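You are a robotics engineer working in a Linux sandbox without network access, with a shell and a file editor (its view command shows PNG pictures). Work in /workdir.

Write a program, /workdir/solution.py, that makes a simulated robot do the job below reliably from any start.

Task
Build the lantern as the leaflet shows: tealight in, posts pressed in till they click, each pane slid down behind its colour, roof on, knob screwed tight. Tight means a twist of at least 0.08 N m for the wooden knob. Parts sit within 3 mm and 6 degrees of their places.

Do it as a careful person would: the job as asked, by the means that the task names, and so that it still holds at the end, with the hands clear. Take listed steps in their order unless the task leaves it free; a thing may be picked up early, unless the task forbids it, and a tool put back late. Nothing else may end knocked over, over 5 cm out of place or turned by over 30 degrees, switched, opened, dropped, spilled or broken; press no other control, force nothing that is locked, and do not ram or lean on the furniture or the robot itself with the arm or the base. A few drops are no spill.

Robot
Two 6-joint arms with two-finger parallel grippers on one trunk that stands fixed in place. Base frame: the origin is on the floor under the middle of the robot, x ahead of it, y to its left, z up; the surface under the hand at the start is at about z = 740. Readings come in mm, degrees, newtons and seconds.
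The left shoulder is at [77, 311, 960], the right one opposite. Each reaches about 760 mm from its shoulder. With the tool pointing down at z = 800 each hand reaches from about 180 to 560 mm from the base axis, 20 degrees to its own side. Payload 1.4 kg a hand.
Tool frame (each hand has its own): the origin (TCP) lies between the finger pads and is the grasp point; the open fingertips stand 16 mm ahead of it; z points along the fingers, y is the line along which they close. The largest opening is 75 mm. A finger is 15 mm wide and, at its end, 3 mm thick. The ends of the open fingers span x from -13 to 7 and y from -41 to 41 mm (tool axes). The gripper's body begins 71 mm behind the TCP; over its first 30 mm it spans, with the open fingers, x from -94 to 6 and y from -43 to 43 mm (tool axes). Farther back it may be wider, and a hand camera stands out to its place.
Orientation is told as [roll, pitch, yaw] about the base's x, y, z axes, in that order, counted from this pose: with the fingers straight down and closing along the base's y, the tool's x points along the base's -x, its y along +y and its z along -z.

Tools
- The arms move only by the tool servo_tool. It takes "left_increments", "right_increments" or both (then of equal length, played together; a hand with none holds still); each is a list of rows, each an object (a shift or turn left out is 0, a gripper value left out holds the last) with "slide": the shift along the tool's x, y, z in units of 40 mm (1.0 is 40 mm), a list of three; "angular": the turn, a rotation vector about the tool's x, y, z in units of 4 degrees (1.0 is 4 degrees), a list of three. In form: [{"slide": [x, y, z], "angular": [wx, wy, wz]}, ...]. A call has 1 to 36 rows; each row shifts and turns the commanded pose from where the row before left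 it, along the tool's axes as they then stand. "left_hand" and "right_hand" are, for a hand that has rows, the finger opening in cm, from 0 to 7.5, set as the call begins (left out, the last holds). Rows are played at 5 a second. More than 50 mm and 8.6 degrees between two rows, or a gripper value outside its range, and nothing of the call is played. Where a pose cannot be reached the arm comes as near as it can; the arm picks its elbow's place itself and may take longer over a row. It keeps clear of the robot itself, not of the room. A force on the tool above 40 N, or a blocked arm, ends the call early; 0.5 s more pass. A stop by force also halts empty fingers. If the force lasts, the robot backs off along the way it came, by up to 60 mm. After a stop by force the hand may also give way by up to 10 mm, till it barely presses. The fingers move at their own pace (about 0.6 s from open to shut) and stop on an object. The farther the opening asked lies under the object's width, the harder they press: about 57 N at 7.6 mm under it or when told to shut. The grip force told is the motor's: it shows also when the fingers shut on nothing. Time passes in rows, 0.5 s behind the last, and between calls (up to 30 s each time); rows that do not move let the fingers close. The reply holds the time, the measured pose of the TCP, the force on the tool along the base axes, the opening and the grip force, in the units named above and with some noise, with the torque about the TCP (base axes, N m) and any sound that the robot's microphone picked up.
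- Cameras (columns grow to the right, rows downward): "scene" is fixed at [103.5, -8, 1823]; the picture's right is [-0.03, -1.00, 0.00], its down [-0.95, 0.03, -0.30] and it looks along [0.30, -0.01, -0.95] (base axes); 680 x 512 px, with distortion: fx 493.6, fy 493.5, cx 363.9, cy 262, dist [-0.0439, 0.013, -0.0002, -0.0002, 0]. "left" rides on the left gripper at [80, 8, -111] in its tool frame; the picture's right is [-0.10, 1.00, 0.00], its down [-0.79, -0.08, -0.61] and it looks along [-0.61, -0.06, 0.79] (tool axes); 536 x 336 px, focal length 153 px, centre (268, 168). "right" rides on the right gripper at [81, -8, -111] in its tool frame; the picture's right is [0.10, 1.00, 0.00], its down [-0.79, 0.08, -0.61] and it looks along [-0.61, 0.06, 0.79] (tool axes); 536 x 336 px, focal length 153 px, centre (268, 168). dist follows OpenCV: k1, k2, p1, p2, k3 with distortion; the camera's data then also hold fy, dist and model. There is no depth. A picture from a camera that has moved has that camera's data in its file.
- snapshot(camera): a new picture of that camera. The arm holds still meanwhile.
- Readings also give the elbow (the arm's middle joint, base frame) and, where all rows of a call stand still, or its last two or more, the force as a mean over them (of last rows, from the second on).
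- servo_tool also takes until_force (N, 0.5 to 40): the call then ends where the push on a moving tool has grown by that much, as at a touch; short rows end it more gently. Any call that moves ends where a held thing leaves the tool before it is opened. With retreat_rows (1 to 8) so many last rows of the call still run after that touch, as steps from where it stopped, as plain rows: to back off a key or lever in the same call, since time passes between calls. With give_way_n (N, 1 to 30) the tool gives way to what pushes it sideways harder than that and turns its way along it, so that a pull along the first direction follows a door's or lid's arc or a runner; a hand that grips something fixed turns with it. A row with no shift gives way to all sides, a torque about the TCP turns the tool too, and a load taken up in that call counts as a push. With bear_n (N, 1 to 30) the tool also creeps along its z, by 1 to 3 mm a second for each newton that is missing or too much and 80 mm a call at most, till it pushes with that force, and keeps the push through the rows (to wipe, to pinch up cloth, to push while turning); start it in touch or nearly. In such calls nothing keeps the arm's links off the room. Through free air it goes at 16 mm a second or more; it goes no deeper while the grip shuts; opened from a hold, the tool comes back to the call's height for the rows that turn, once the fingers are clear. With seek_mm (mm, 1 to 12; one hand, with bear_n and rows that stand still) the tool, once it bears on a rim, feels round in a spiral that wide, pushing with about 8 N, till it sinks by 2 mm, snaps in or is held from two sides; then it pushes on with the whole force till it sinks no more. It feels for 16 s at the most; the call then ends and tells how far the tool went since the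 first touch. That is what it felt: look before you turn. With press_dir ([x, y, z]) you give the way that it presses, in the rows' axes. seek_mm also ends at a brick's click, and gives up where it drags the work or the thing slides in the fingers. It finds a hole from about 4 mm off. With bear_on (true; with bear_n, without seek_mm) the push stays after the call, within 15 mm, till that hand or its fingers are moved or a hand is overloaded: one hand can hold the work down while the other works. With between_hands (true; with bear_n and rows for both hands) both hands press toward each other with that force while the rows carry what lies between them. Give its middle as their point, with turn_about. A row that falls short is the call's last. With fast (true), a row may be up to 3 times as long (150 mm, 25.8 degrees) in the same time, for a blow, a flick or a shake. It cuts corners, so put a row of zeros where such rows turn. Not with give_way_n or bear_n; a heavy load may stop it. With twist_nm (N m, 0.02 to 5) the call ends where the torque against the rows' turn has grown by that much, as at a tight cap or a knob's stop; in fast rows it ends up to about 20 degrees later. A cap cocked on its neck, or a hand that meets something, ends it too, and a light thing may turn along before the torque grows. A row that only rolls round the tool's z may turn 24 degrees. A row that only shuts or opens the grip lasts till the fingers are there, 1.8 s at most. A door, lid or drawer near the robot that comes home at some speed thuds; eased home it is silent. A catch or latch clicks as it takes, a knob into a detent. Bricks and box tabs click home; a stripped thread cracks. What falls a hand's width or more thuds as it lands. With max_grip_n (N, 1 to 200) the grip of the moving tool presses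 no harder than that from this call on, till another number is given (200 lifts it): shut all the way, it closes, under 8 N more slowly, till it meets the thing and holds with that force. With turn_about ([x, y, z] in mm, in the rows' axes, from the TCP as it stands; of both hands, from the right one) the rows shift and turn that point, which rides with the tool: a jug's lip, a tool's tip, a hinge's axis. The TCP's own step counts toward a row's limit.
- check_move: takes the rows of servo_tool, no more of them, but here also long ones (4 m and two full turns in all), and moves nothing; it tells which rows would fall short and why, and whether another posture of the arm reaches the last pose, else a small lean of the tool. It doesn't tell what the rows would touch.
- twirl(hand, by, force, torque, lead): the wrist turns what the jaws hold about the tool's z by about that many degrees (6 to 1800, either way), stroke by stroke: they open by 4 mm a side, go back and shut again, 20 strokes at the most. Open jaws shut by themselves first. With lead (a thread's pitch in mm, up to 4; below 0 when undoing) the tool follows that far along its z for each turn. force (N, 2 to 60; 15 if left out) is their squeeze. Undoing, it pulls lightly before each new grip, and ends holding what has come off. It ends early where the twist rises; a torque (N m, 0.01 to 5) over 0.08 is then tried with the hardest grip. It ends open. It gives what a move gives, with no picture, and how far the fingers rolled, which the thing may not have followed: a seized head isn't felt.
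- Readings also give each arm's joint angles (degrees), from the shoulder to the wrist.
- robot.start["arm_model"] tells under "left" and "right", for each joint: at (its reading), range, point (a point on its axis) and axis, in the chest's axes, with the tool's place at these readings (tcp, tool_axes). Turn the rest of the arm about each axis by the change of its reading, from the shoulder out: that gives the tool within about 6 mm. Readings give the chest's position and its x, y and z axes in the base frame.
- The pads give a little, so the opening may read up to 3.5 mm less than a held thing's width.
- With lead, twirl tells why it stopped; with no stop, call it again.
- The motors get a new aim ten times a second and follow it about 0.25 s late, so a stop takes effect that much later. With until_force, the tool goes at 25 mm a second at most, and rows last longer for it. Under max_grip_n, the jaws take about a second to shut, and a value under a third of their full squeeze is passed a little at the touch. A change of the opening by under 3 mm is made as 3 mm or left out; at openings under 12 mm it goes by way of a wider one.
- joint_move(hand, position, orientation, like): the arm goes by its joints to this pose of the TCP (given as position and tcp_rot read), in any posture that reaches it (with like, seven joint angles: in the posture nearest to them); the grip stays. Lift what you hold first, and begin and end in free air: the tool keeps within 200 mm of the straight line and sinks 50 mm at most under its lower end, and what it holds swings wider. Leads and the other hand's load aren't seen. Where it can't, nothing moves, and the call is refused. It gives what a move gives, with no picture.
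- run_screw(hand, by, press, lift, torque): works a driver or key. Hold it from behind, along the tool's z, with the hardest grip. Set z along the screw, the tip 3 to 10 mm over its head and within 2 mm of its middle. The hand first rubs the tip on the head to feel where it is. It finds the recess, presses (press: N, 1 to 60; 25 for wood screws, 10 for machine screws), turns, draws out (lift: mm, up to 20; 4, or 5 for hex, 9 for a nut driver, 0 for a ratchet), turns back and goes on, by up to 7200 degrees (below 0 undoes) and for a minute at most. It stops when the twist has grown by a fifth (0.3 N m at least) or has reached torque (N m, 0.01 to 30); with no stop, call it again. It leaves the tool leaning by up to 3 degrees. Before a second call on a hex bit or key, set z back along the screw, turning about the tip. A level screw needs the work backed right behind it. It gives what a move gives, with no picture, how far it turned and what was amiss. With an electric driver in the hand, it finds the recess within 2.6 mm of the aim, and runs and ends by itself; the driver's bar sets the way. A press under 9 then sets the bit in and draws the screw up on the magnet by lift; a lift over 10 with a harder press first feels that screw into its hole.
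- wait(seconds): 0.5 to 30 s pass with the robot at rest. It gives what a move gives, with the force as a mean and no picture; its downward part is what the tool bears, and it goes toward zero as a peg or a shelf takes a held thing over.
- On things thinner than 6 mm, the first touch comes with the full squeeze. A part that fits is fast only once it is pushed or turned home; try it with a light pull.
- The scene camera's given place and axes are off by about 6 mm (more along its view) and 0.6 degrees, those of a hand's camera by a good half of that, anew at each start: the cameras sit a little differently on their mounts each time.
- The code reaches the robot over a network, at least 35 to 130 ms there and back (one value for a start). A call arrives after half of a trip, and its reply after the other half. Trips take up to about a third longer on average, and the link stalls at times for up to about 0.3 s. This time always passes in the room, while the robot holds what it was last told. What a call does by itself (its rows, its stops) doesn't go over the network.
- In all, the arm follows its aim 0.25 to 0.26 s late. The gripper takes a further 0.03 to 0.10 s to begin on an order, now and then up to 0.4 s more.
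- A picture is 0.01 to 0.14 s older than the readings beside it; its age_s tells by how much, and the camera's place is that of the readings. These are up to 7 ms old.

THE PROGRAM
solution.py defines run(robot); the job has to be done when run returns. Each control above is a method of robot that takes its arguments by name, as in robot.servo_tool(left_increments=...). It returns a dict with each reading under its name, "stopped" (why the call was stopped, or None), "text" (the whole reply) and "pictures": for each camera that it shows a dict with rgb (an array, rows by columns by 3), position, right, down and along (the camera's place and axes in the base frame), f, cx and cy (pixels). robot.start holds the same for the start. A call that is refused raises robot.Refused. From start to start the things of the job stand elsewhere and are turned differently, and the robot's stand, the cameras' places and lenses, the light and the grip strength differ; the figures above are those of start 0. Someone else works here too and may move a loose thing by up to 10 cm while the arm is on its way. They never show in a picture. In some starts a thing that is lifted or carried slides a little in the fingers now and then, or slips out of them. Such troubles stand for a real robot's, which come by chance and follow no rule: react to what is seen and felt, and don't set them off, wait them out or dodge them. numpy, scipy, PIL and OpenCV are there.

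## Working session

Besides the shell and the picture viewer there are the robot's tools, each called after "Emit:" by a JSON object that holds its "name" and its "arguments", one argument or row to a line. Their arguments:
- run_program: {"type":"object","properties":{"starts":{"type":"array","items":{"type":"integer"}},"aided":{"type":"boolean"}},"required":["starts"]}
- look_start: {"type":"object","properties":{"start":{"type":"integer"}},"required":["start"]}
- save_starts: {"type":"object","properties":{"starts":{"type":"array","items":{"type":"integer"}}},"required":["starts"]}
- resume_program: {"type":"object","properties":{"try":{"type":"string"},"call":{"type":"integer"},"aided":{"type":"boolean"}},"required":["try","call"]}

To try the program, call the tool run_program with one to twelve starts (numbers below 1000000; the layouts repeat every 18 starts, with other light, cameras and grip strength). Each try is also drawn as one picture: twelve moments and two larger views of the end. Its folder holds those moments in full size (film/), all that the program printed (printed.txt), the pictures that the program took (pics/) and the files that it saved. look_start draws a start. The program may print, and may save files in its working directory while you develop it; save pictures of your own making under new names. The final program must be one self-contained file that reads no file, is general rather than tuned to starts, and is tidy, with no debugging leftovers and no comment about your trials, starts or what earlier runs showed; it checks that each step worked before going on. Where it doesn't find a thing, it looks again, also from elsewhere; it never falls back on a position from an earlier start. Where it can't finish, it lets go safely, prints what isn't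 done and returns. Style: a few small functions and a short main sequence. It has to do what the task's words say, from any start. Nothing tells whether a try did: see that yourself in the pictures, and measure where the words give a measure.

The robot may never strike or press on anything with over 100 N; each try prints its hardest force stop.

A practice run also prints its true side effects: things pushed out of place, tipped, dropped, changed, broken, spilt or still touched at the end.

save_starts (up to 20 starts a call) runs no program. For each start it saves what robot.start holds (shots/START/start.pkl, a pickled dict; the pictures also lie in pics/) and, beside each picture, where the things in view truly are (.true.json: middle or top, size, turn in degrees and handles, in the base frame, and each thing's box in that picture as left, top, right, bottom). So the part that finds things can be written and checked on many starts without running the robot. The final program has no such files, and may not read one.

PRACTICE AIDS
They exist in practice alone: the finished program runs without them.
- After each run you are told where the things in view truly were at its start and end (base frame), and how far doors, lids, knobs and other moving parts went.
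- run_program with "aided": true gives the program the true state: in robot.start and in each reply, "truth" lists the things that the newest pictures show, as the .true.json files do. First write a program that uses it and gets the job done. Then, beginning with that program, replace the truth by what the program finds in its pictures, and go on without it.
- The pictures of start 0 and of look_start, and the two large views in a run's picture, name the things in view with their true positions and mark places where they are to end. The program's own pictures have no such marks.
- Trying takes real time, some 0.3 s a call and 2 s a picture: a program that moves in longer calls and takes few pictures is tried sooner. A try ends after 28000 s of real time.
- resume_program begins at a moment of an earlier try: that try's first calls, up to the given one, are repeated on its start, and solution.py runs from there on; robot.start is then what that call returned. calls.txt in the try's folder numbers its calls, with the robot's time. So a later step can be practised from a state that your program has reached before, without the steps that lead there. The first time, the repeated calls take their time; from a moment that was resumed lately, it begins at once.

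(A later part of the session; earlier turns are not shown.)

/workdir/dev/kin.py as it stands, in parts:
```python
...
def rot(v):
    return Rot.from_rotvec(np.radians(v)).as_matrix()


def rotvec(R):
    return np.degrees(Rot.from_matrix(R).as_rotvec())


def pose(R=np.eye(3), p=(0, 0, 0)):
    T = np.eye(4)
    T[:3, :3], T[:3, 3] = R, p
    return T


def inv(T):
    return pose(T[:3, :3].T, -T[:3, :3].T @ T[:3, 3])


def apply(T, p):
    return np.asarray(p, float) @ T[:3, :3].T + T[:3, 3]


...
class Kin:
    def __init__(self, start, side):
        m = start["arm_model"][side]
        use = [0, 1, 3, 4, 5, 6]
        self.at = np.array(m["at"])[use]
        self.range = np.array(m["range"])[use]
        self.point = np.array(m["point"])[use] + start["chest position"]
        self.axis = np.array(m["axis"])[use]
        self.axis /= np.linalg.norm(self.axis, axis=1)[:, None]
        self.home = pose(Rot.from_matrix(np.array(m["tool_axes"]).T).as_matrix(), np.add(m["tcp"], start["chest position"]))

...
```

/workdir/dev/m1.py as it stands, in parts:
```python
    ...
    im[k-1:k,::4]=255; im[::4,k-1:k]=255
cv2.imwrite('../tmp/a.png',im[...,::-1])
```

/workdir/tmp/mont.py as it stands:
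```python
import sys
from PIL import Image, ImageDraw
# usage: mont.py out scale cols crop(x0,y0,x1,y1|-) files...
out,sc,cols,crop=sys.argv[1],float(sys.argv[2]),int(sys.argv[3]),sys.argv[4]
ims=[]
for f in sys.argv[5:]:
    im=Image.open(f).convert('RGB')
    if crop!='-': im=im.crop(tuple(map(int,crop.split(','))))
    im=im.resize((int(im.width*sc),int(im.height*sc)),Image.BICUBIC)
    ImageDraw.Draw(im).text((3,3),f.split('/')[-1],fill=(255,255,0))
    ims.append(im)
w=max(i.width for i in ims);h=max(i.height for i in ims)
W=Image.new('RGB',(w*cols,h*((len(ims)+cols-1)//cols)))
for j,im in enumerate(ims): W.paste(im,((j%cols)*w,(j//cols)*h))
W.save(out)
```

Emit:
{"name": "run_program", "arguments": {
  "starts": [1,9],
  "aided": true
}}

```text
start 1: the program ran to its end; ended at 143 s after 132 calls; force stops 0; side effects: none; picture: runs/004_start1/film.png
truly, at the start (base frame, mm): beeswax tealight middle [540.0, -383.0, 756.0], turned -108.0 degrees; red glass pane middle [442.0, -265.0, 798.0], turned -90.0 degrees; blue glass pane middle [542.0, -150.0, 798.0], turned -90.0 degrees; yellow glass pane middle [442.0, -155.0, 798.0], turned -90.0 degrees; green glass pane middle [542.0, -260.0, 798.0], turned -90.0 degrees; lantern roof middle [449.0, 230.0, 777.0], turned -82.0 degrees; grooved lantern post middle [553.0, 325.0, 807.0], turned -90.0 degrees; grooved lantern post middle [553.0, 265.0, 807.0], turned -90.0 degrees; grooved lantern post middle [553.0, 205.0, 807.0], turned -90.0 degrees; grooved lantern post middle [553.0, 145.0, 807.0], turned -90.0 degrees; wooden knob middle [496.0, 403.0, 762.0], turned 90.0 degrees; purple moon cloth middle [418.0, 605.0, 763.0], its own corners [[350.0, 643.0, 740.0], [337.0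, 532.0, 741.0], [557.0, 514.0, 740.0], [476.0, 714.0, 740.0]], 38% lying open
truly, at the end (base frame, mm): beeswax tealight middle [540.0, -383.0, 756.0], turned -108.0 degrees; red glass pane middle [442.0, -265.0, 798.0], turned -90.0 degrees; blue glass pane middle [542.0, -150.0, 798.0], turned -90.0 degrees; yellow glass pane middle [442.0, -155.0, 798.0], turned -90.0 degrees; green glass pane middle [542.0, -260.0, 798.0], turned -90.0 degrees; lantern roof middle [449.0, 230.0, 777.0], turned -82.0 degrees; grooved lantern post middle [553.0, 325.0, 807.0], turned -90.0 degrees; grooved lantern post middle [553.0, 265.0, 807.0], turned -90.0 degrees; grooved lantern post middle [553.0, 205.0, 807.0], turned -90.0 degrees; grooved lantern post middle [553.0, 145.0, 807.0], turned -90.0 degrees; wooden knob middle [496.0, 403.0, 762.0], turned 90.0 degrees; purple moon cloth middle [418.0, 605.0, 763.0], its own corners [[350.0, 643.0, 740.0], [337.0, 532.0, 741.0], [557.0, 514.0, 740.0], [476.0, 714.0, 740.0]], 38% lying open

start 9: the program ran to its end; ended at 151 s after 132 calls; force stops 0; side effects: none; picture: runs/004_start9/film.png
truly, at the start (base frame, mm): beeswax tealight middle [490.0, -386.0, 756.0], turned 2.0 degrees; red glass pane middle [392.0, -315.0, 798.0], turned -90.0 degrees; blue glass pane middle [492.0, -200.0, 798.0], turned -90.0 degrees; yellow glass pane middle [392.0, -205.0, 798.0], turned -90.0 degrees; green glass pane middle [492.0, -310.0, 798.0], turned -90.0 degrees; lantern roof middle [395.0, 191.0, 777.0], turned -127.0 degrees; grooved lantern post middle [503.0, 275.0, 807.0], turned -90.0 degrees; grooved lantern post middle [503.0, 215.0, 807.0], turned -90.0 degrees; grooved lantern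 post middle [503.0, 155.0, 807.0], turned -90.0 degrees; grooved lantern post middle [503.0, 95.0, 807.0], turned -90.0 degrees; wooden knob middle [452.0, 302.0, 762.0], turned -19.0 degrees; purple moon cloth middle [368.0, 555.0, 763.0], its own corners [[300.0, 593.0, 740.0], [287.0, 482.0, 741.0], [507.0, 464.0, 740.0], [426.0, 664.0, 740.0]], 38% lying open
truly, at the end (base frame, mm): beeswax tealight middle [490.0, -386.0, 756.0], turned 2.0 degrees; red glass pane middle [392.0, -315.0, 798.0], turned -90.0 degrees; blue glass pane middle [492.0, -200.0, 798.0], turned -90.0 degrees; yellow glass pane middle [392.0, -205.0, 798.0], turned -90.0 degrees; green glass pane middle [492.0, -310.0, 798.0], turned -90.0 degrees; lantern roof middle [395.0, 191.0, 777.0], turned -127.0 degrees; grooved lantern post middle [503.0, 275.0, 807.0], turned -90.0 degrees; grooved lantern post middle [503.0, 215.0, 807.0], turned -90.0 degrees; grooved lantern post middle [503.0, 155.0, 807.0], turned -90.0 degrees; grooved lantern post middle [503.0, 95.0, 807.0], turned -90.0 degrees; wooden knob middle [452.0, 302.0, 762.0], turned -19.0 degrees; purple moon cloth middle [368.0, 555.0, 763.0], its own corners [[300.0, 593.0, 740.0], [287.0, 482.0, 741.0], [507.0, 464.0, 740.0], [426.0, 664.0, 740.0]], 38% lying open
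```

View /workdir/tmp/a.png

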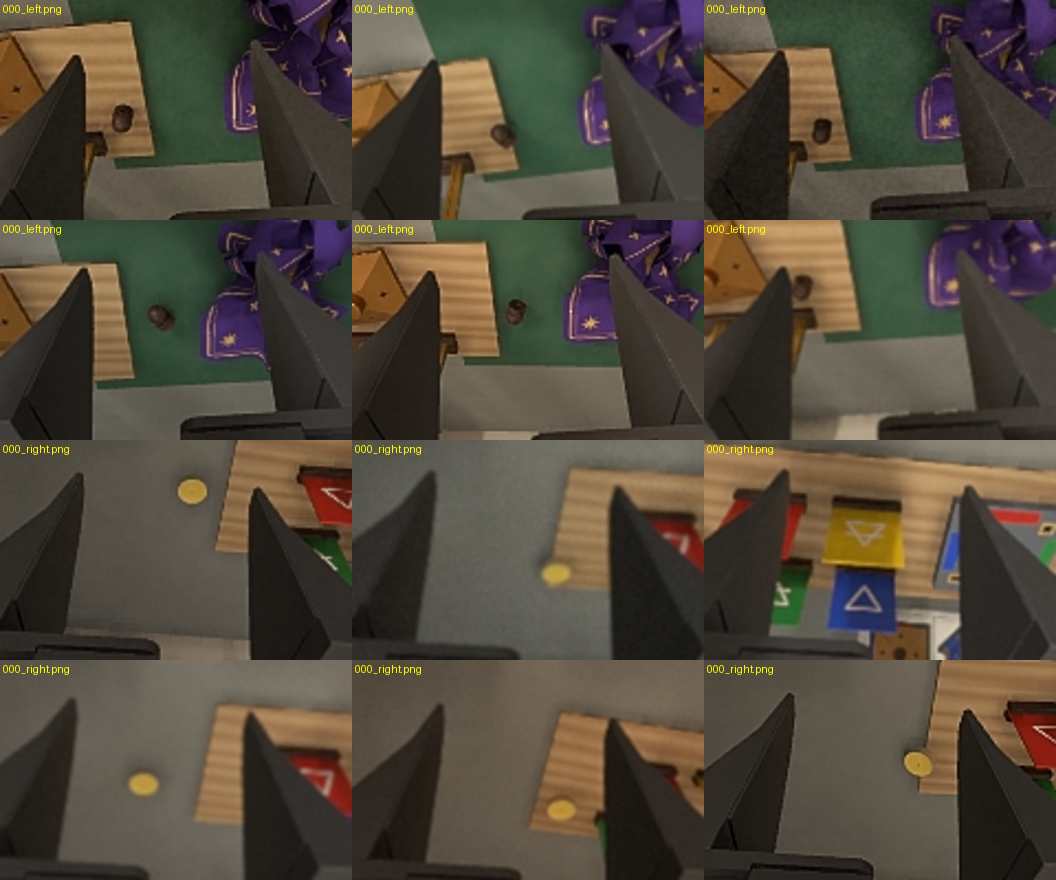

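```bash
cd /workdir; cd runs/004_start1/pics; ls | grep png | tr '\n' ' '; python3 /workdir/tmp/mont.py /workdir/tmp/a.png 1 4 - $(ls *left.png | sed -n '2,9p;29,33p') $(ls *right.png | tail -3)
```

```text
000_left.png 000_right.png 000_scene.png 003_left.png 006_left.png 008_left.png 011_left.png 013_left.png 016_left.png 018_left.png 020_left.png 023_left.png 025_left.png 028_left.png 030_left.png 032_left.png 035_left.png 037_left.png 039_left.png 042_left.png 044_left.png 046_left.png 049_left.png 051_left.png 053_left.png 055_left.png 058_left.png 060_left.png 062_left.png 065_left.png 068_left.png 071_left.png 073_left.png 075_left.png 078_left.png 084_right.png 086_right.png 089_right.png 091_right.png 093_right.png 096_right.png 098_right.png 100_right.png 102_right.png 105_right.png 107_right.png 109_right.png 112_right.png 114_right.png 116_right.png 118_right.png 121_right.png 123_right.png 125_right.png 128_right.png 130_right.png 133_right.png 135_right.png 137_right.png 139_right.png 142_right.png 144_right.png 147_right.png 150_right.png 152_right.png 
```

View /workdir/tmp/a.png

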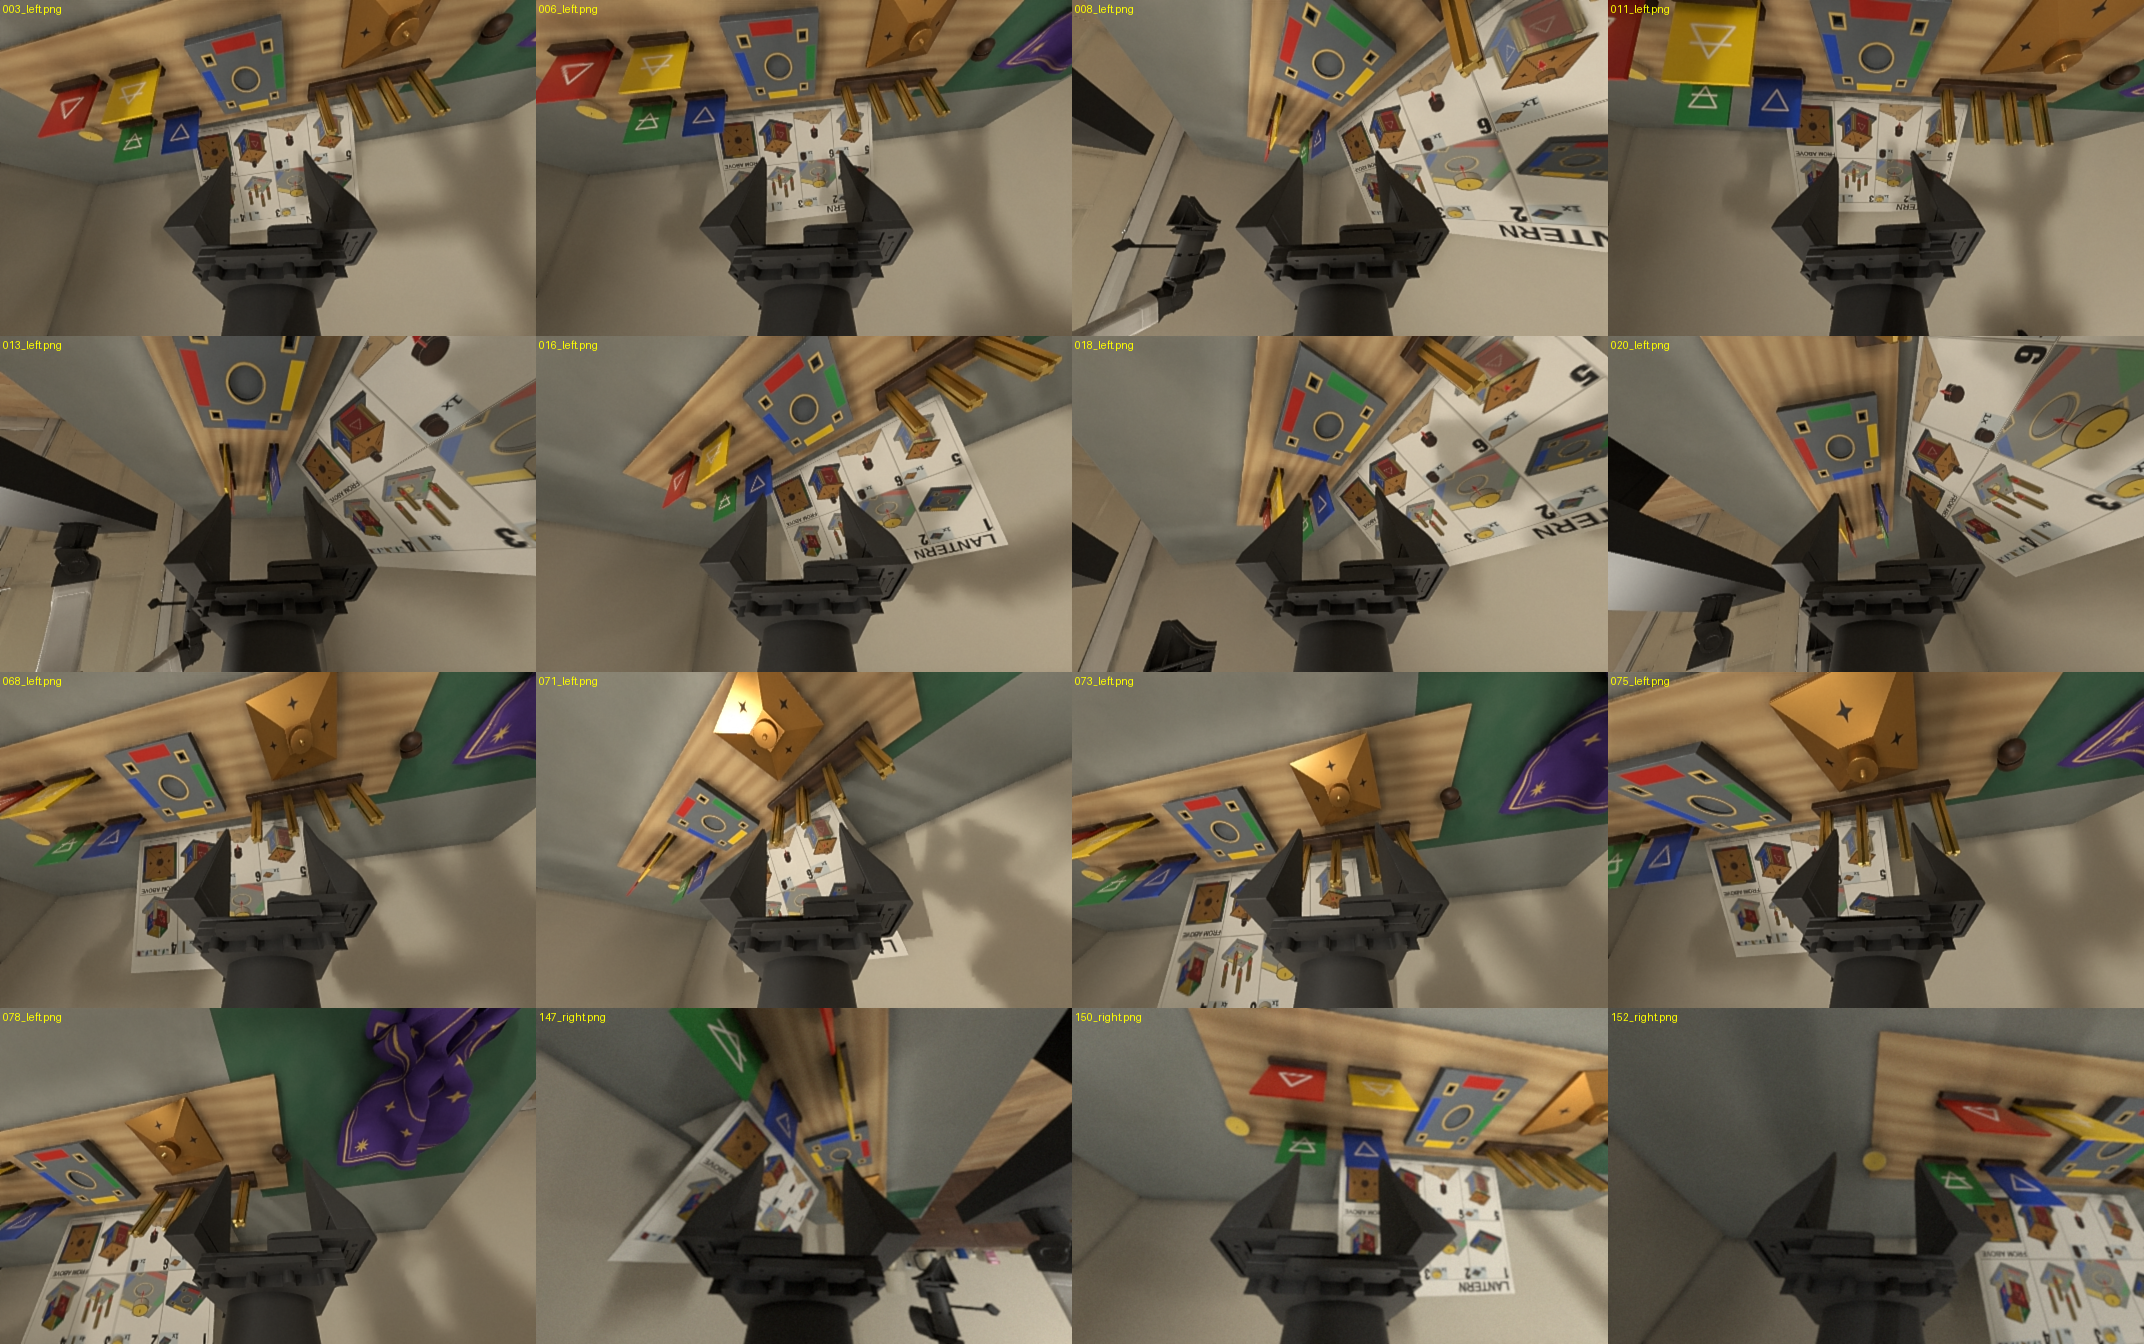

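```bash
cd /workdir/dev && cat > vis0.py <<'E'
import cv2
from scipy.spatial import ConvexHull
from kin import *

def box(c, s):
    return np.array([[x, y, z] for x in (-.5, .5) for y in (-.5, .5) for z in (-.5, .5)]) * s + c

def disc(r, z, n=24):
    a = np.arange(n) * 2 * np.pi / n
    return np.c_[r * np.cos(a), r * np.sin(a), np.full(n, float(z))]

def nudge(x):
    return pose(rot(x[3:6]), x[:3])

class View:
    def __init__(self, pic):
        self.rgb = pic["rgb"].astype(np.float32)
        R = Rot.from_matrix(np.array([pic["right"], pic["down"], pic["along"]]).T).as_matrix()
        self.read = pose(R, pic["position"])
        self.f, self.c = pic["f"], np.array([pic["cx"], pic["cy"]]) - 0.5
    def px(self, P):
        return P[..., :2] / np.maximum(P[..., 2:], 1.0) * self.f + self.c
    def at(self, img, uv):
        uv = uv.astype(np.float32)
        return cv2.remap(img, uv[..., 0], uv[..., 1], cv2.INTER_LINEAR, borderMode=cv2.BORDER_REPLICATE)

def outline(view, T, V, step=2.5):
    """samples on the silhouette: points (object frame) and inward normals (picture)"""
    C = apply(T, V)
    if C[:, 2].min() < 15: return np.zeros((0, 3)), np.zeros((0, 2))
    uv = view.px(C)
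    h = cv2.convexHull(uv.astype(np.float32), returnPoints=False)[:, 0]
    P, N = [], []
    for a, b in zip(h, np.roll(h, -1)):
        d = uv[b] - uv[a]
        n = np.linalg.norm(d)
        if n < 1e-3: continue
        k = int(min(max(1, n / step), 40))
        m = min(0.5, 1.5 / n)
        t = (m + (1 - 2 * m) * (np.arange(k) + .5) / k)[:, None]
        P.append(V[a] + t * (V[b] - V[a]))
        N.append(np.tile([-d[1] / n, d[0] / n], (k, 1)))
    return np.vstack(P), np.vstack(N)

COL = dict(red=(165, 40, 32), green=(45, 115, 50), blue=(40, 65, 150), yellow=(200, 155, 15), slate=(85, 85, 83), gold=(205, 165, 100), black=(25, 25, 25), wood=(170,125,75), rack=(55,35,25), table=(100,100,95))

def base_model(g):
    s, fo, fi, b0, b1, bl, ro, ri, hw = g
    M = []
    for k, c in enumerate(("yellow", "green", "red", "blue")):
        R = rot([0, 0, 90 * k])
        M.append((box([(b0 + b1) / 2, 0, 0], [b1 - b0, bl, 0]) @ R.T, c, "slate"))
        M.append((box([s, s, 0], [fo, fo, 0]) @ R.T, "gold", "slate"))
        M.append((box([s, s, 0], [fi, fi, 0]) @ R.T, "black", "gold"))
    M.append((disc(ro, 0, 48), "gold", "slate"))
    M.append((disc(ri, 0, 48), "black", "gold"))
    M.append((box([0, 0, -10], [2 * hw, 2 * hw, 20]), "slate", "wood"))
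    return M

def measure(view, uv, N, d, reach):
    s = np.arange(-reach - 1, reach + 1.01, 0.5)
    prof = view.at(view.rgb, uv[:, None] + s[None, :, None] * N[:, None])
    g = prof[:, 2:] - prof[:, :-2]
    s = s[1:-1]
    mag = np.linalg.norm(g, axis=2)
    cos = np.einsum("nsk,nk->ns", g, d) / (mag + 1e-6)
    peak = (mag[:, 1:-1] >= mag[:, :-2]) & (mag[:, 1:-1] >= mag[:, 2:])
    sc = peak * np.minimum(mag[:, 1:-1], 40) * np.clip(cos[:, 1:-1], 0, 1) ** 4 * np.exp(-.5 * (s[1:-1] / reach) ** 2)
    k = sc.argmax(1) + 1
    i = np.arange(len(k))
    a, b, c = mag[i, k - 1], mag[i, k], mag[i, k + 1]
    off = s[k] + 0.25 * (a - c) / np.minimum(a - 2 * b + c, -1e-6)
    return off, np.clip((sc.max(1) - 3) / 15, 0, 1)

def free(uv):
    u, v = uv[..., 0], uv[..., 1]
    return (u > 4) & (u < 531) & (v > 4) & (v < 331) & ~((v > 143) & (u > 150) & (u < 390))

def samples(view, T, M):
    P, N, D, I = [], [], [], []
    for j, (V, ci, co) in enumerate(M):
        p, n = outline(view, T, V)
        d = np.subtract(COL[ci], COL[co]); d = d / np.linalg.norm(d)
        P.append(p); N.append(n); D.append(np.tile(d, (len(p), 1))); I.append(np.full(len(p), j))
    P, N, D, I = np.vstack(P), np.vstack(N), np.vstack(D), np.concatenate(I)
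    ok = free(view.px(apply(T, P)))
    return P[ok], N[ok], D[ok], I[ok]

def coarse(view, T, M, span=7):
    P, N, D, I = samples(view, T, M)
    sel = np.isin(I, (0, 3, 6, 9, 14))
    P, N, D = P[sel][::2], N[sel][::2], D[sel][::2]
    a = np.arange(-span, span + .1, 1.0)
    g = np.stack(np.meshgrid(a, a, a[::2]), -1).reshape(-1, 3)
    Rs = rot(g)
    uv = view.px(np.einsum("gij,nj->gni", Rs, apply(T, P)))
    img = cv2.GaussianBlur(view.rgb, (0, 0), 1)
    df = view.at(img, uv + 2.5 * N) - view.at(img, uv - 2.5 * N)
    m = np.linalg.norm(df, axis=2) + 15
    sc = (np.clip(np.einsum("gnk,nk->gn", df, D) / m, 0, 1) ** 3).mean(1)
    return pose(Rs[sc.argmax()]) @ T

def refine(view, T, M, reaches=(5, 3, 2, 1.5, 1.5)):
    for reach in reaches:
        P, N, D, I = samples(view, T, M)
        uv = view.px(apply(T, P))
        off, w = measure(view, uv, N, D, reach)
        J = np.stack([((view.px(apply(T @ nudge(e * 0.01), P)) - uv) * N).sum(1) / 0.01 for e in np.eye(6)], 1)
        x = np.zeros(6)
        for _ in range(6):
            r = off - J @ x
            ww = w / (1 + (r / (reach / 4)) ** 2)
            x = np.linalg.solve(J.T @ (J * ww[:, None]) + 1e-3 * np.eye(6), J.T @ (ww * off))
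        T = T @ nudge(x)
    return T, r, w, I

def draw(view, T, M, im=None, sc=3, col=(255, 0, 255)):
    if im is None: im = cv2.resize(view.rgb.astype(np.uint8), None, fx=sc, fy=sc, interpolation=cv2.INTER_CUBIC)
    for V, *_ in M:
        p, n = outline(view, T, V)
        for u in view.px(apply(T, p)):
            x, y = np.round((u + .5) * sc - .5).astype(int)
            if 0 <= y < im.shape[0] and 0 <= x < im.shape[1]: im[y:y+2, x:x+2] = col
    return im
E
cat > m2.py <<'E'
import pickle,sys
from vis0 import *
np.set_printoptions(precision=2,suppress=True,linewidth=200)
g=[44,17,11.5,49,65,60,24.5,21,68]
M=base_model(g)
for run in sys.argv[1:]:
    D=pickle.load(open(f'../runs/{run}/log.pkl','rb'))
    B=pose(p=D['B'])
    res={}
    for e in D['log']:
        v=View(e['pic'])
        T=inv(v.read)@B
        try:
            T=coarse(v,T,M); T,r,w,I=refine(v,T,M)
        except Exception as ex:
            print('fail',ex); continue
        e['T']=T
        C=B@inv(T)
        good=(w>.3)&(abs(r)<.7)
        e['q']=good.mean(); e['n']=good.sum()
        print(e['side'][0],e['name'],len(r),'%.2f %.2f'%(good.mean(),r[good].std()),C[:3,3]-v.read[:3,3],rotvec(C[:3,:3]@v.read[:3,:3].T), rotvec(v.read[:3,:3].T@C[:3,:3]))
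        for j in range(15): res.setdefault((e['side'],j),[]).extend((r*np.linalg.norm(T[:3,3])/v.f)[(I==j)&(w>.3)])
    for s in ('left','right'): print(s,np.array([np.median(res[s,j]) for j in range(15)]))
    pickle.dump(D,open(f'../runs/{run}/log2.pkl','wb'))
E
time python3 m2.py 004_start1
```

```text
l base 454 0.84 0.28 [-8.26  7.81  2.02] [ 2.9  -0.11 -4.02] [-0.08 -2.6   4.23]
l base 459 0.86 0.27 [-9.98  6.9   1.02] [ 2.83  0.16 -3.9 ] [-0.28 -2.53  4.09]
l base 481 0.88 0.31 [ 4.37 10.26 -2.19] [ 1.61 -2.54 -3.48] [ 0.25 -2.5   3.85]
l base 468 0.90 0.24 [-10.34   7.51  -3.3 ] [ 3.51 -0.1  -3.43] [-0.28 -2.85  3.99]
l base 421 0.90 0.29 [10.21  4.58 -0.17] [ 1.27 -2.53 -3.91] [ 0.71 -2.89  3.8 ]
l base 470 0.83 0.27 [-2.17  9.34  3.04] [ 2.44 -0.41 -4.14] [ 0.28 -2.39  4.18]
l base 492 0.91 0.27 [3.96 7.94 5.12] [ 2.52 -1.   -4.08] [ 0.57 -2.74  4.02]
l base 437 0.86 0.27 [11.41  1.34  6.8 ] [ 1.98 -1.37 -4.47] [ 1.   -3.07  3.92]
l base 404 0.87 0.28 [7.67 7.1  0.14] [ 1.64 -2.26 -3.99] [ 0.54 -2.56  4.11]
l base 462 0.87 0.28 [-9.93  8.09 -1.78] [ 2.75 -0.37 -3.89] [-0.35 -2.61  3.98]
l base 523 0.90 0.31 [9.21 6.54 1.99] [ 1.97 -2.63 -3.43] [ 0.65 -2.73  3.83]
l base 478 0.89 0.30 [4.43 8.83 2.18] [ 1.77 -1.54 -4.19] [ 0.18 -2.7   3.97]
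l base 446 0.88 0.27 [10.93  3.13  1.59] [ 1.42 -2.31 -4.14] [ 0.87 -2.98  3.86]
l base 449 0.84 0.27 [-7.43  8.52 -1.42] [ 3.23 -0.78 -3.64] [-0.11 -2.55  4.21]
l base 450 0.85 0.28 [-4.72 10.06  1.51] [ 3.07 -0.23 -3.77] [ 0.06 -2.65  4.07]
l base 485 0.87 0.27 [-7.95  8.9   1.35] [ 2.47 -0.03 -4.08] [-0.24 -2.49  4.06]
l base 413 0.88 0.26 [8.35 5.01 3.89] [ 2.09 -1.39 -4.12] [ 0.69 -2.75  3.91]
l base 465 0.87 0.29 [6.33 9.65 2.93] [ 1.98 -1.44 -4.02] [ 0.48 -2.54  3.93]
l base 441 0.88 0.30 [ 6.39  8.72 -0.85] [ 1.27 -2.38 -3.8 ] [ 0.4  -2.38  3.99]
l base 467 0.86 0.29 [-7.07  8.94  0.3 ] [ 2.52 -0.59 -4.04] [-0.13 -2.44  4.14]
l base 416 0.85 0.30 [-1.38  9.83  3.58] [ 1.73 -0.33 -4.37] [ 0.17 -2.7   3.86]
l base 448 0.84 0.28 [-2.8   9.11  2.61] [ 2.57 -0.45 -4.2 ] [ 0.18 -2.63  4.18]
l w50 448 0.85 0.29 [-3.06  8.72  2.56] [ 2.67 -0.44 -4.17] [ 0.24 -2.58  4.24]
l w30 448 0.84 0.28 [-3.15  7.89  2.64] [ 2.82 -0.45 -4.11] [ 0.32 -2.47  4.34]
l w16 447 0.85 0.28 [-2.46  7.38  3.3 ] [ 2.91 -0.29 -4.12] [ 0.5  -2.51  4.36]
l w0 448 0.85 0.28 [-2.84  8.21  2.7 ] [ 2.75 -0.47 -4.15] [ 0.27 -2.53  4.3 ]
l w75 448 0.85 0.29 [-2.79  8.19  2.86] [ 2.72 -0.44 -4.11] [ 0.29 -2.51  4.25]
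l parts 422 0.92 0.28 [-6.72  9.8   3.39] [ 1.03 -0.01 -4.74] [ 0.03 -2.83  3.94]
l parts 136 0.83 0.26 [-1.97 16.57 13.69] [ 1.66 -0.72 -4.26] [ 0.29 -1.97  4.18]
l parts 249 0.90 0.33 [-6.4  11.74  3.56] [-0.02 -0.04 -4.9 ] [-0.02 -2.98  3.89]
l parts 510 0.81 0.32 [-7.81 13.25  4.66] [ 2.67  0.61 -3.69] [ 0.67 -2.43  3.85]
l parts 413 0.83 0.35 [-6.74 14.25  2.59] [-0.13 -0.03 -4.46] [-0.03 -2.85  3.43]
r base 502 0.72 0.35 [ 2.99 -5.46 -2.74] [2.21 0.52 1.41] [0.05 2.25 1.44]
r base 404 0.77 0.35 [4.09 0.89 1.3 ] [1.03 0.43 1.51] [-0.58  1.66  0.67]
r base 394 0.70 0.31 [ 2.42 -4.75 -3.72] [2.07 0.24 1.31] [-0.29  1.92  1.51]
r base 432 0.77 0.32 [ 1.82 -4.   -1.31] [1.55 0.22 1.83] [-0.    2.05  1.27]
r base 487 0.79 0.35 [ 3.59 -0.73 -1.92] [1.77 0.35 1.42] [-0.73  1.98  0.89]
r base 432 0.78 0.35 [ 3.67 -4.35 -0.7 ] [1.32 0.15 1.88] [-0.32  2.05  1.  ]
r base 401 0.76 0.35 [ 3.45 -2.81  1.79] [1.05 0.42 2.17] [-0.46  2.19  0.98]
r base 513 0.79 0.34 [ 3.38 -1.89 -2.12] [1.89 0.36 1.47] [-0.82  2.04  1.01]
r base 429 0.74 0.33 [ 2.06 -3.56 -2.7 ] [1.28 0.22 1.54] [-0.07  1.7   1.07]
r base 491 0.74 0.35 [ 1.43  2.56 -2.36] [ 1.65 -0.07  1.17] [-1.72  1.06  0.08]
r base 510 0.79 0.35 [ 5.04  5.05 -2.53] [1.19 0.64 1.01] [-1.11  1.2   0.41]
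r base 446 0.69 0.32 [ 5.32 -0.69 -2.99] [1.46 0.8  1.03] [0.07 1.68 1.01]
r base 526 0.82 0.32 [ 4.82 -1.78 -1.55] [1.67 0.75 1.35] [-0.59  1.82  1.23]
r base 395 0.74 0.32 [ 4.25 -0.52 -3.3 ] [ 2.14 -0.14  1.41] [-2.1   1.4   0.45]
r base 519 0.77 0.34 [ 4.03 -0.52 -4.7 ] [2.05 0.56 0.87] [-1.39  1.46  1.09]
r base 497 0.80 0.33 [ 3.48 -1.78 -4.96] [2.21 0.36 0.87] [-1.14  1.75  1.2 ]
r base 422 0.79 0.37 [ 5.45 -0.62 -3.31] [1.83 0.64 0.47] [-0.4   1.48  1.28]
r base 357 0.75 0.33 [ 4.03  2.75 -3.58] [1.96 0.47 1.31] [-2.05  1.23  0.2 ]
r base 491 0.72 0.36 [ 4.2  -5.02 -2.54] [2.34 0.63 0.95] [0.29 1.91 1.75]
r base 444 0.79 0.35 [ 4.2  -1.06  0.97] [1.16 0.74 1.84] [-0.38  2.06  0.94]
r base 453 0.73 0.33 [ 3.06 -7.34  0.3 ] [2.36 0.82 1.05] [1.42 1.58 1.68]
r base 434 0.73 0.33 [ 3.26 -3.65 -2.74] [1.38 0.58 1.35] [0.15 1.55 1.28]
r w50 434 0.75 0.33 [ 3.05 -4.24 -2.78] [1.46 0.53 1.38] [0.09 1.57 1.35]
r w30 430 0.74 0.33 [ 3.02 -4.03 -2.19] [1.4  0.62 1.37] [0.18 1.57 1.31]
r w16 429 0.75 0.33 [ 2.54 -3.66 -2.47] [1.36 0.53 1.33] [0.12 1.51 1.26]
r w0 429 0.75 0.33 [ 2.64 -3.6  -2.69] [1.36 0.52 1.37] [0.09 1.56 1.25]
r w75 427 0.74 0.35 [ 2.44 -3.66 -3.23] [1.39 0.43 1.41] [-0.01  1.58  1.27]
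r parts 130 0.56 0.30 [ 6.77 -1.4  -1.28] [1.94 0.24 0.86] [-1.69  1.23  0.45]
r parts 454 0.72 0.37 [ 3.6  -8.89 -4.29] [ 3.4  -0.41  0.53] [-0.76  2.62  2.14]
r parts 363 0.48 0.37 [  1.34 -10.76  -4.15] [ 2.62 -1.66 -0.27] [-1.88  1.77  1.74]
left [-0.2  -0.12  0.85  0.91  0.07  0.5   0.65 -0.06  0.83  0.32 -0.32  1.01  0.03 -0.04  0.25]
right [-0.41 -0.99  1.49  0.93 -0.31  1.17  0.67 -0.17  1.09  0.47 -0.71  1.4  -0.36  0.45  0.24]
real	0m3.512s
user	0m3.404s
sys	0m0.359s
```

```bash
cd /workdir/dev && cat > m3.py <<'E'
import pickle,sys
from vis0 import *
import matplotlib; matplotlib.use('Agg')
import matplotlib.pyplot as plt
g=[44,17,11.5,49,65,60,24.5,21,68]
M=base_model(g)
D=pickle.load(open(f'../runs/004_start1/log2.pkl','rb'))
fig,ax=plt.subplots(2,5,figsize=(18,7))
for a,side in enumerate(('left','right')):
  for b,(c,k) in enumerate((('yellow',0),('green',1),('red',2),('blue',3),('ring',0))):
    acc=[]
    for e in D['log']:
        if e['side']!=side or e['name']!='base': continue
        v=View(e['pic']); T=e['T']
        P=np.c_[np.full(9,49.),np.linspace(-22,22,9),np.zeros(9)]@rot([0,0,90*k]).T
        uv=v.px(apply(T,P)); d=uv[-1]-uv[0]; n=np.array([-d[1],d[0]])/np.linalg.norm(d)
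        if n@(v.px(apply(T,P[0]*1.01))-uv[0])<0: n=-n
        n=np.tile(n,(9,1))
        if c=='ring':
            P=disc(22.75,0); uv=v.px(apply(T,P)); n=v.px(apply(T,P*1.01))-uv; n/=np.linalg.norm(n,axis=1)[:,None]
        if not free(uv).all(): continue
        s=np.arange(-6,6.01,.25)
        acc.append(v.at(v.rgb,uv[:,None]+s[None,:,None]*n[:,None]).mean(0))
    p=np.mean(acc,0)
    for j in range(3): ax[a,b].plot(s,p[:,j],'rgb'[j])
    ax[a,b].grid(); ax[a,b].set_title(side+c)
plt.tight_layout(); plt.savefig('../tmp/a.png',dpi=80)
E
python3 m3.py
```

```text
Traceback (most recent call last):
  File "/workdir/dev/m3.py", line 3, in <module>
    import matplotlib; matplotlib.use('Agg')
    ^^^^^^^^^^^^^^^^^
ModuleNotFoundError: No module named 'matplotlib'
```

View /workdir/tmp/a.png

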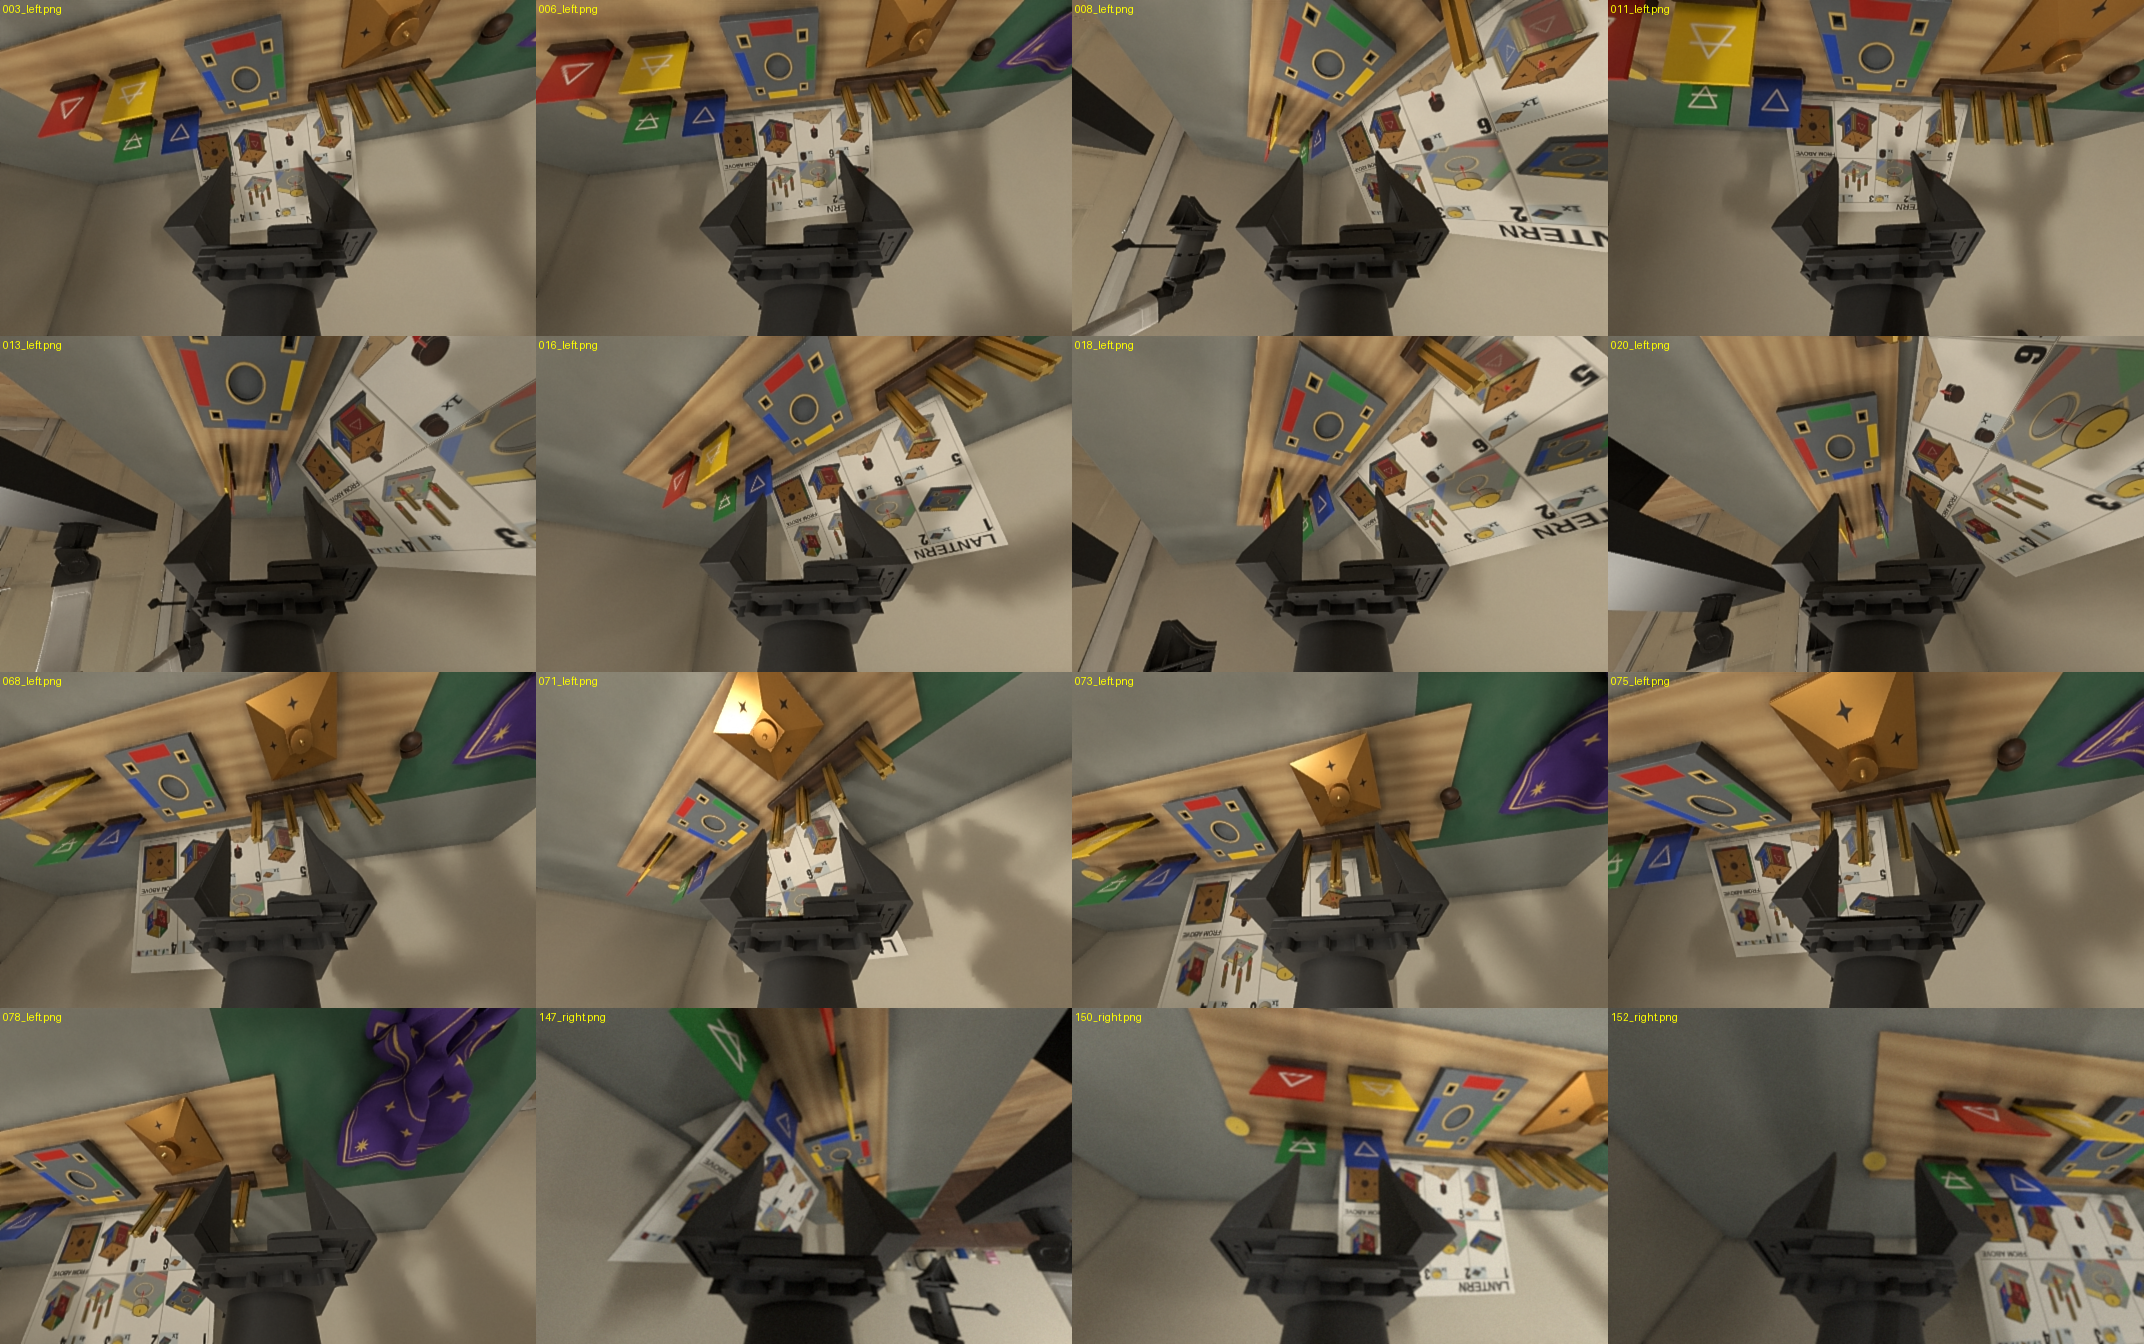

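```bash
cd /workdir/dev && sed -i -e '/matplotlib/d' -e '/^fig/d' -e '/ax\[a,b\]/d' -e '/^plt/d' m3.py && cat >> m3.py <<'E'
    lin=(p/255)**2.2
    def half(p):
        lo,hi=p[4:10].mean(0),p[-14:-8].mean(0)
        t=(p-lo)/(hi-lo)
        return np.array([-(t[10:-10,j].sum()*.25-(len(t)-20)*.125) for j in range(3)])
    np.set_printoptions(precision=2,suppress=True,linewidth=200)
    if c!='ring': print(side,c,p[6].round(),p[-10].round(),'edge srgb',half(p),'lin',half(lin))
    if c in('red','ring'): print(p[12:-12:2].T.round())
E
python3 m3.py
```

```text
left yellow [83. 83. 80.] [191. 152.  22.] edge srgb [-0.07  0.02  0.4 ] lin [ 0.14  0.11 -0.24]
left green [82. 83. 81.] [ 43. 110.  51.] edge srgb [0.6  0.03 0.31] lin [0.38 0.15 0.13]
left red [84. 85. 82.] [155.  40.  31.] edge srgb [-0.01  0.51  0.42] lin [0.25 0.27 0.11]
[[ 85.  86.  88.  93. 101. 112. 123. 132. 138. 143. 148. 152. 154.]
 [ 85.  85.  84.  83.  81.  79.  74.  64.  54.  46.  42.  41.  40.]
 [ 82.  82.  81.  79.  77.  74.  67.  57.  46.  38.  33.  32.  31.]]
left blue [86. 86. 83.] [ 40.  66. 147.] edge srgb [0.58 0.59 0.07] lin [0.39 0.57 0.33]
[[ 58.  60.  72.  94. 122. 148. 160. 152. 129. 107.  92.  85.  83.]
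 [ 55.  55.  62.  79. 104. 127. 137. 130. 112.  94.  83.  81.  81.]
 [ 48.  44.  44.  53.  69.  86.  95.  91.  79.  69.  67.  70.  75.]]
right yellow [83. 85. 85.] [190. 155.  24.] edge srgb [-0.17 -0.05  0.47] lin [ 0.12  0.12 -0.16]
right green [85. 88. 88.] [ 44. 117.  56.] edge srgb [0.7  0.   0.44] lin [0.44 0.13 0.24]
right red [86. 89. 89.] [159.  42.  33.] edge srgb [-0.13  0.62  0.53] lin [0.16 0.33 0.16]
[[ 88.  89.  93.  99. 107. 117. 126. 135. 142. 146. 150. 154. 156.]
 [ 89.  89.  88.  86.  84.  81.  77.  69.  61.  53.  47.  44.  42.]
 [ 89.  88.  87.  85.  83.  79.  73.  65.  55.  46.  40.  36.  34.]]
right blue [83. 86. 86.] [ 38.  64. 147.] edge srgb [ 0.61  0.55 -0.01] lin [0.35 0.47 0.26]
[[ 66.  76.  93. 112. 131. 145. 150. 147. 135. 120. 105.  94.  87.]
 [ 62.  69.  82.  98. 113. 125. 130. 127. 118. 107.  96.  89.  85.]
 [ 53.  55.  60.  68.  77.  84.  88.  88.  85.  80.  77.  76.  78.]]
```

```bash
cd /workdir/dev && cat > vis1.py <<'E'
from vis0 import *
import vis0
def lin(c):
    c = np.asarray(c, np.float32) / 255
    return np.where(c < 0.04045, c / 12.92, ((c + 0.055) / 1.055) ** 2.4).astype(np.float32)

class View(vis0.View):
    def __init__(self, pic):
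        super().__init__(pic)
        self.lin = lin(self.rgb)

def measure(view, uv, N, d, ridge, reach):
    s = np.arange(-reach - 2, reach + 2.01, 0.5)
    prof = view.at(view.lin, uv[:, None] + s[None, :, None] * N[:, None])
    g = np.where(ridge[:, None, None], prof[:, 3:-3] - (prof[:, :-6] + prof[:, 6:]) / 2, prof[:, 5:-1] - prof[:, 1:-5])
    s = s[3:-3]
    mag = np.linalg.norm(g, axis=2)
    rel = mag / (np.linalg.norm(prof[:, 3:-3], axis=2) + 0.01)
    cos = np.einsum("nsk,nk->ns", g, d) / (mag + 1e-6)
    peak = (mag[:, 1:-1] >= mag[:, :-2]) & (mag[:, 1:-1] >= mag[:, 2:])
    sc = peak * np.minimum(rel[:, 1:-1], .5) * np.clip(cos[:, 1:-1], 0, 1) ** 4 * np.exp(-.5 * (s[1:-1] / reach) ** 2)
    k = sc.argmax(1) + 1
    i = np.arange(len(k))
    a, b, c = mag[i, k - 1], mag[i, k], mag[i, k + 1]
    off = s[k] + 0.25 * np.clip((a - c) / np.minimum(a - 2 * b + c, -1e-9), -1, 1)
    return off, np.clip((sc.max(1) - .05) / .2, 0, 1)

G0 = dict(s=44, fr=14.3, b0=49, b1=65, bl=60, ring=22.75, hw=68, bx=105, by=400, bz=-20, rx=68, ry=225, rw=30, rl=220, rz=-4, pw=80, pt=16, pz=-4, bx0=0,by0=0)
def model(g):
    M = []
    for k, c in enumerate(("yellow", "green", "red", "blue")):
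        R = rot([0, 0, 90 * k])
        M.append((box([(g['b0'] + g['b1']) / 2, 0, 0], [g['b1'] - g['b0'], g['bl'], 0]) @ R.T, c, "slate", 0))
        M.append((box([g['s'], g['s'], 0], [g['fr'], g['fr'], 0]) @ R.T, "gold", "slate", 1))
    M.append((disc(g['ring'], 0, 48), "gold", "slate", 1))
    M.append((box([0, 0, -10], [2 * g['hw'], 2 * g['hw'], 20]), "slate", "wood", 0))
    M.append((box([g['rx'], g['ry'], (g['rz'] - 20) / 2], [g['rw'], g['rl'], g['rz'] + 20]), "rack", "wood", 0))
    for x, y in ((57, -160), (57, -270), (-43, -165), (-43, -275)):
        M.append((box([x, y, (g['pz'] - 20) / 2], [g['pt'], g['pw'], g['pz'] + 20]), "rack", "wood", 0))
    return M

def samples(view, T, M):
    P, N, D, I, K = [], [], [], [], []
    for j, (V, ci, co, rd) in enumerate(M):
        p, n = outline(view, T, V)
        d = lin(COL[ci]) - lin(COL[co]); d = d / np.linalg.norm(d)
        P.append(p); N.append(n); D.append(np.tile(d, (len(p), 1))); I.append(np.full(len(p), j)); K.append(np.full(len(p), rd, bool))
    P, N, D, I, K = np.vstack(P), np.vstack(N), np.vstack(D), np.concatenate(I), np.concatenate(K)
    ok = free(view.px(apply(T, P)))
    return P[ok], N[ok], D[ok], I[ok], K[ok]

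def refine(view, T, M, reaches=(3, 2, 1.5, 1.5)):
    for reach in reaches:
        P, N, D, I, K = samples(view, T, M)
        uv = view.px(apply(T, P))
        off, w = measure(view, uv, N, D, K, reach)
        J = np.stack([((view.px(apply(T @ nudge(e * 0.01), P)) - uv) * N).sum(1) / 0.01 for e in np.eye(6)], 1)
        x = np.zeros(6)
        for _ in range(6):
            r = off - J @ x
            ww = w / (1 + (r / (reach / 5)) ** 2)
            x = np.linalg.solve(J.T @ (J * ww[:, None]) + 1e-3 * np.eye(6), J.T @ (ww * off))
        T = T @ nudge(x)
    return T, r, w, I
E
cat > m4.py <<'E'
import pickle,sys
from vis1 import *
np.set_printoptions(precision=2,suppress=True,linewidth=200)
D=pickle.load(open(f'../runs/004_start1/log2.pkl','rb'))
M=model(G0)
ims=[]
for k in (3,10,30):
    e=D['log'][k]; v=View(e['pic'])
    T,r,w,I=refine(v,e['T'],M[:10])
    print(r[w>.5].std(), np.median(abs(r[w>.5])))
    ims.append(draw(v,T,M+[(box([0,0,-24.5],[210,800,9]),)])[:520])
cv2.imwrite('../tmp/a.png',np.vstack(ims)[...,::-1])
E
python3 m2.py 004_start9 > /dev/null; python3 m4.py
```

```text
0.21667669335980094 0.12108224674584146
0.2727422192778392 0.13772570574729004
0.37468224152158386 0.1920584220114369
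```

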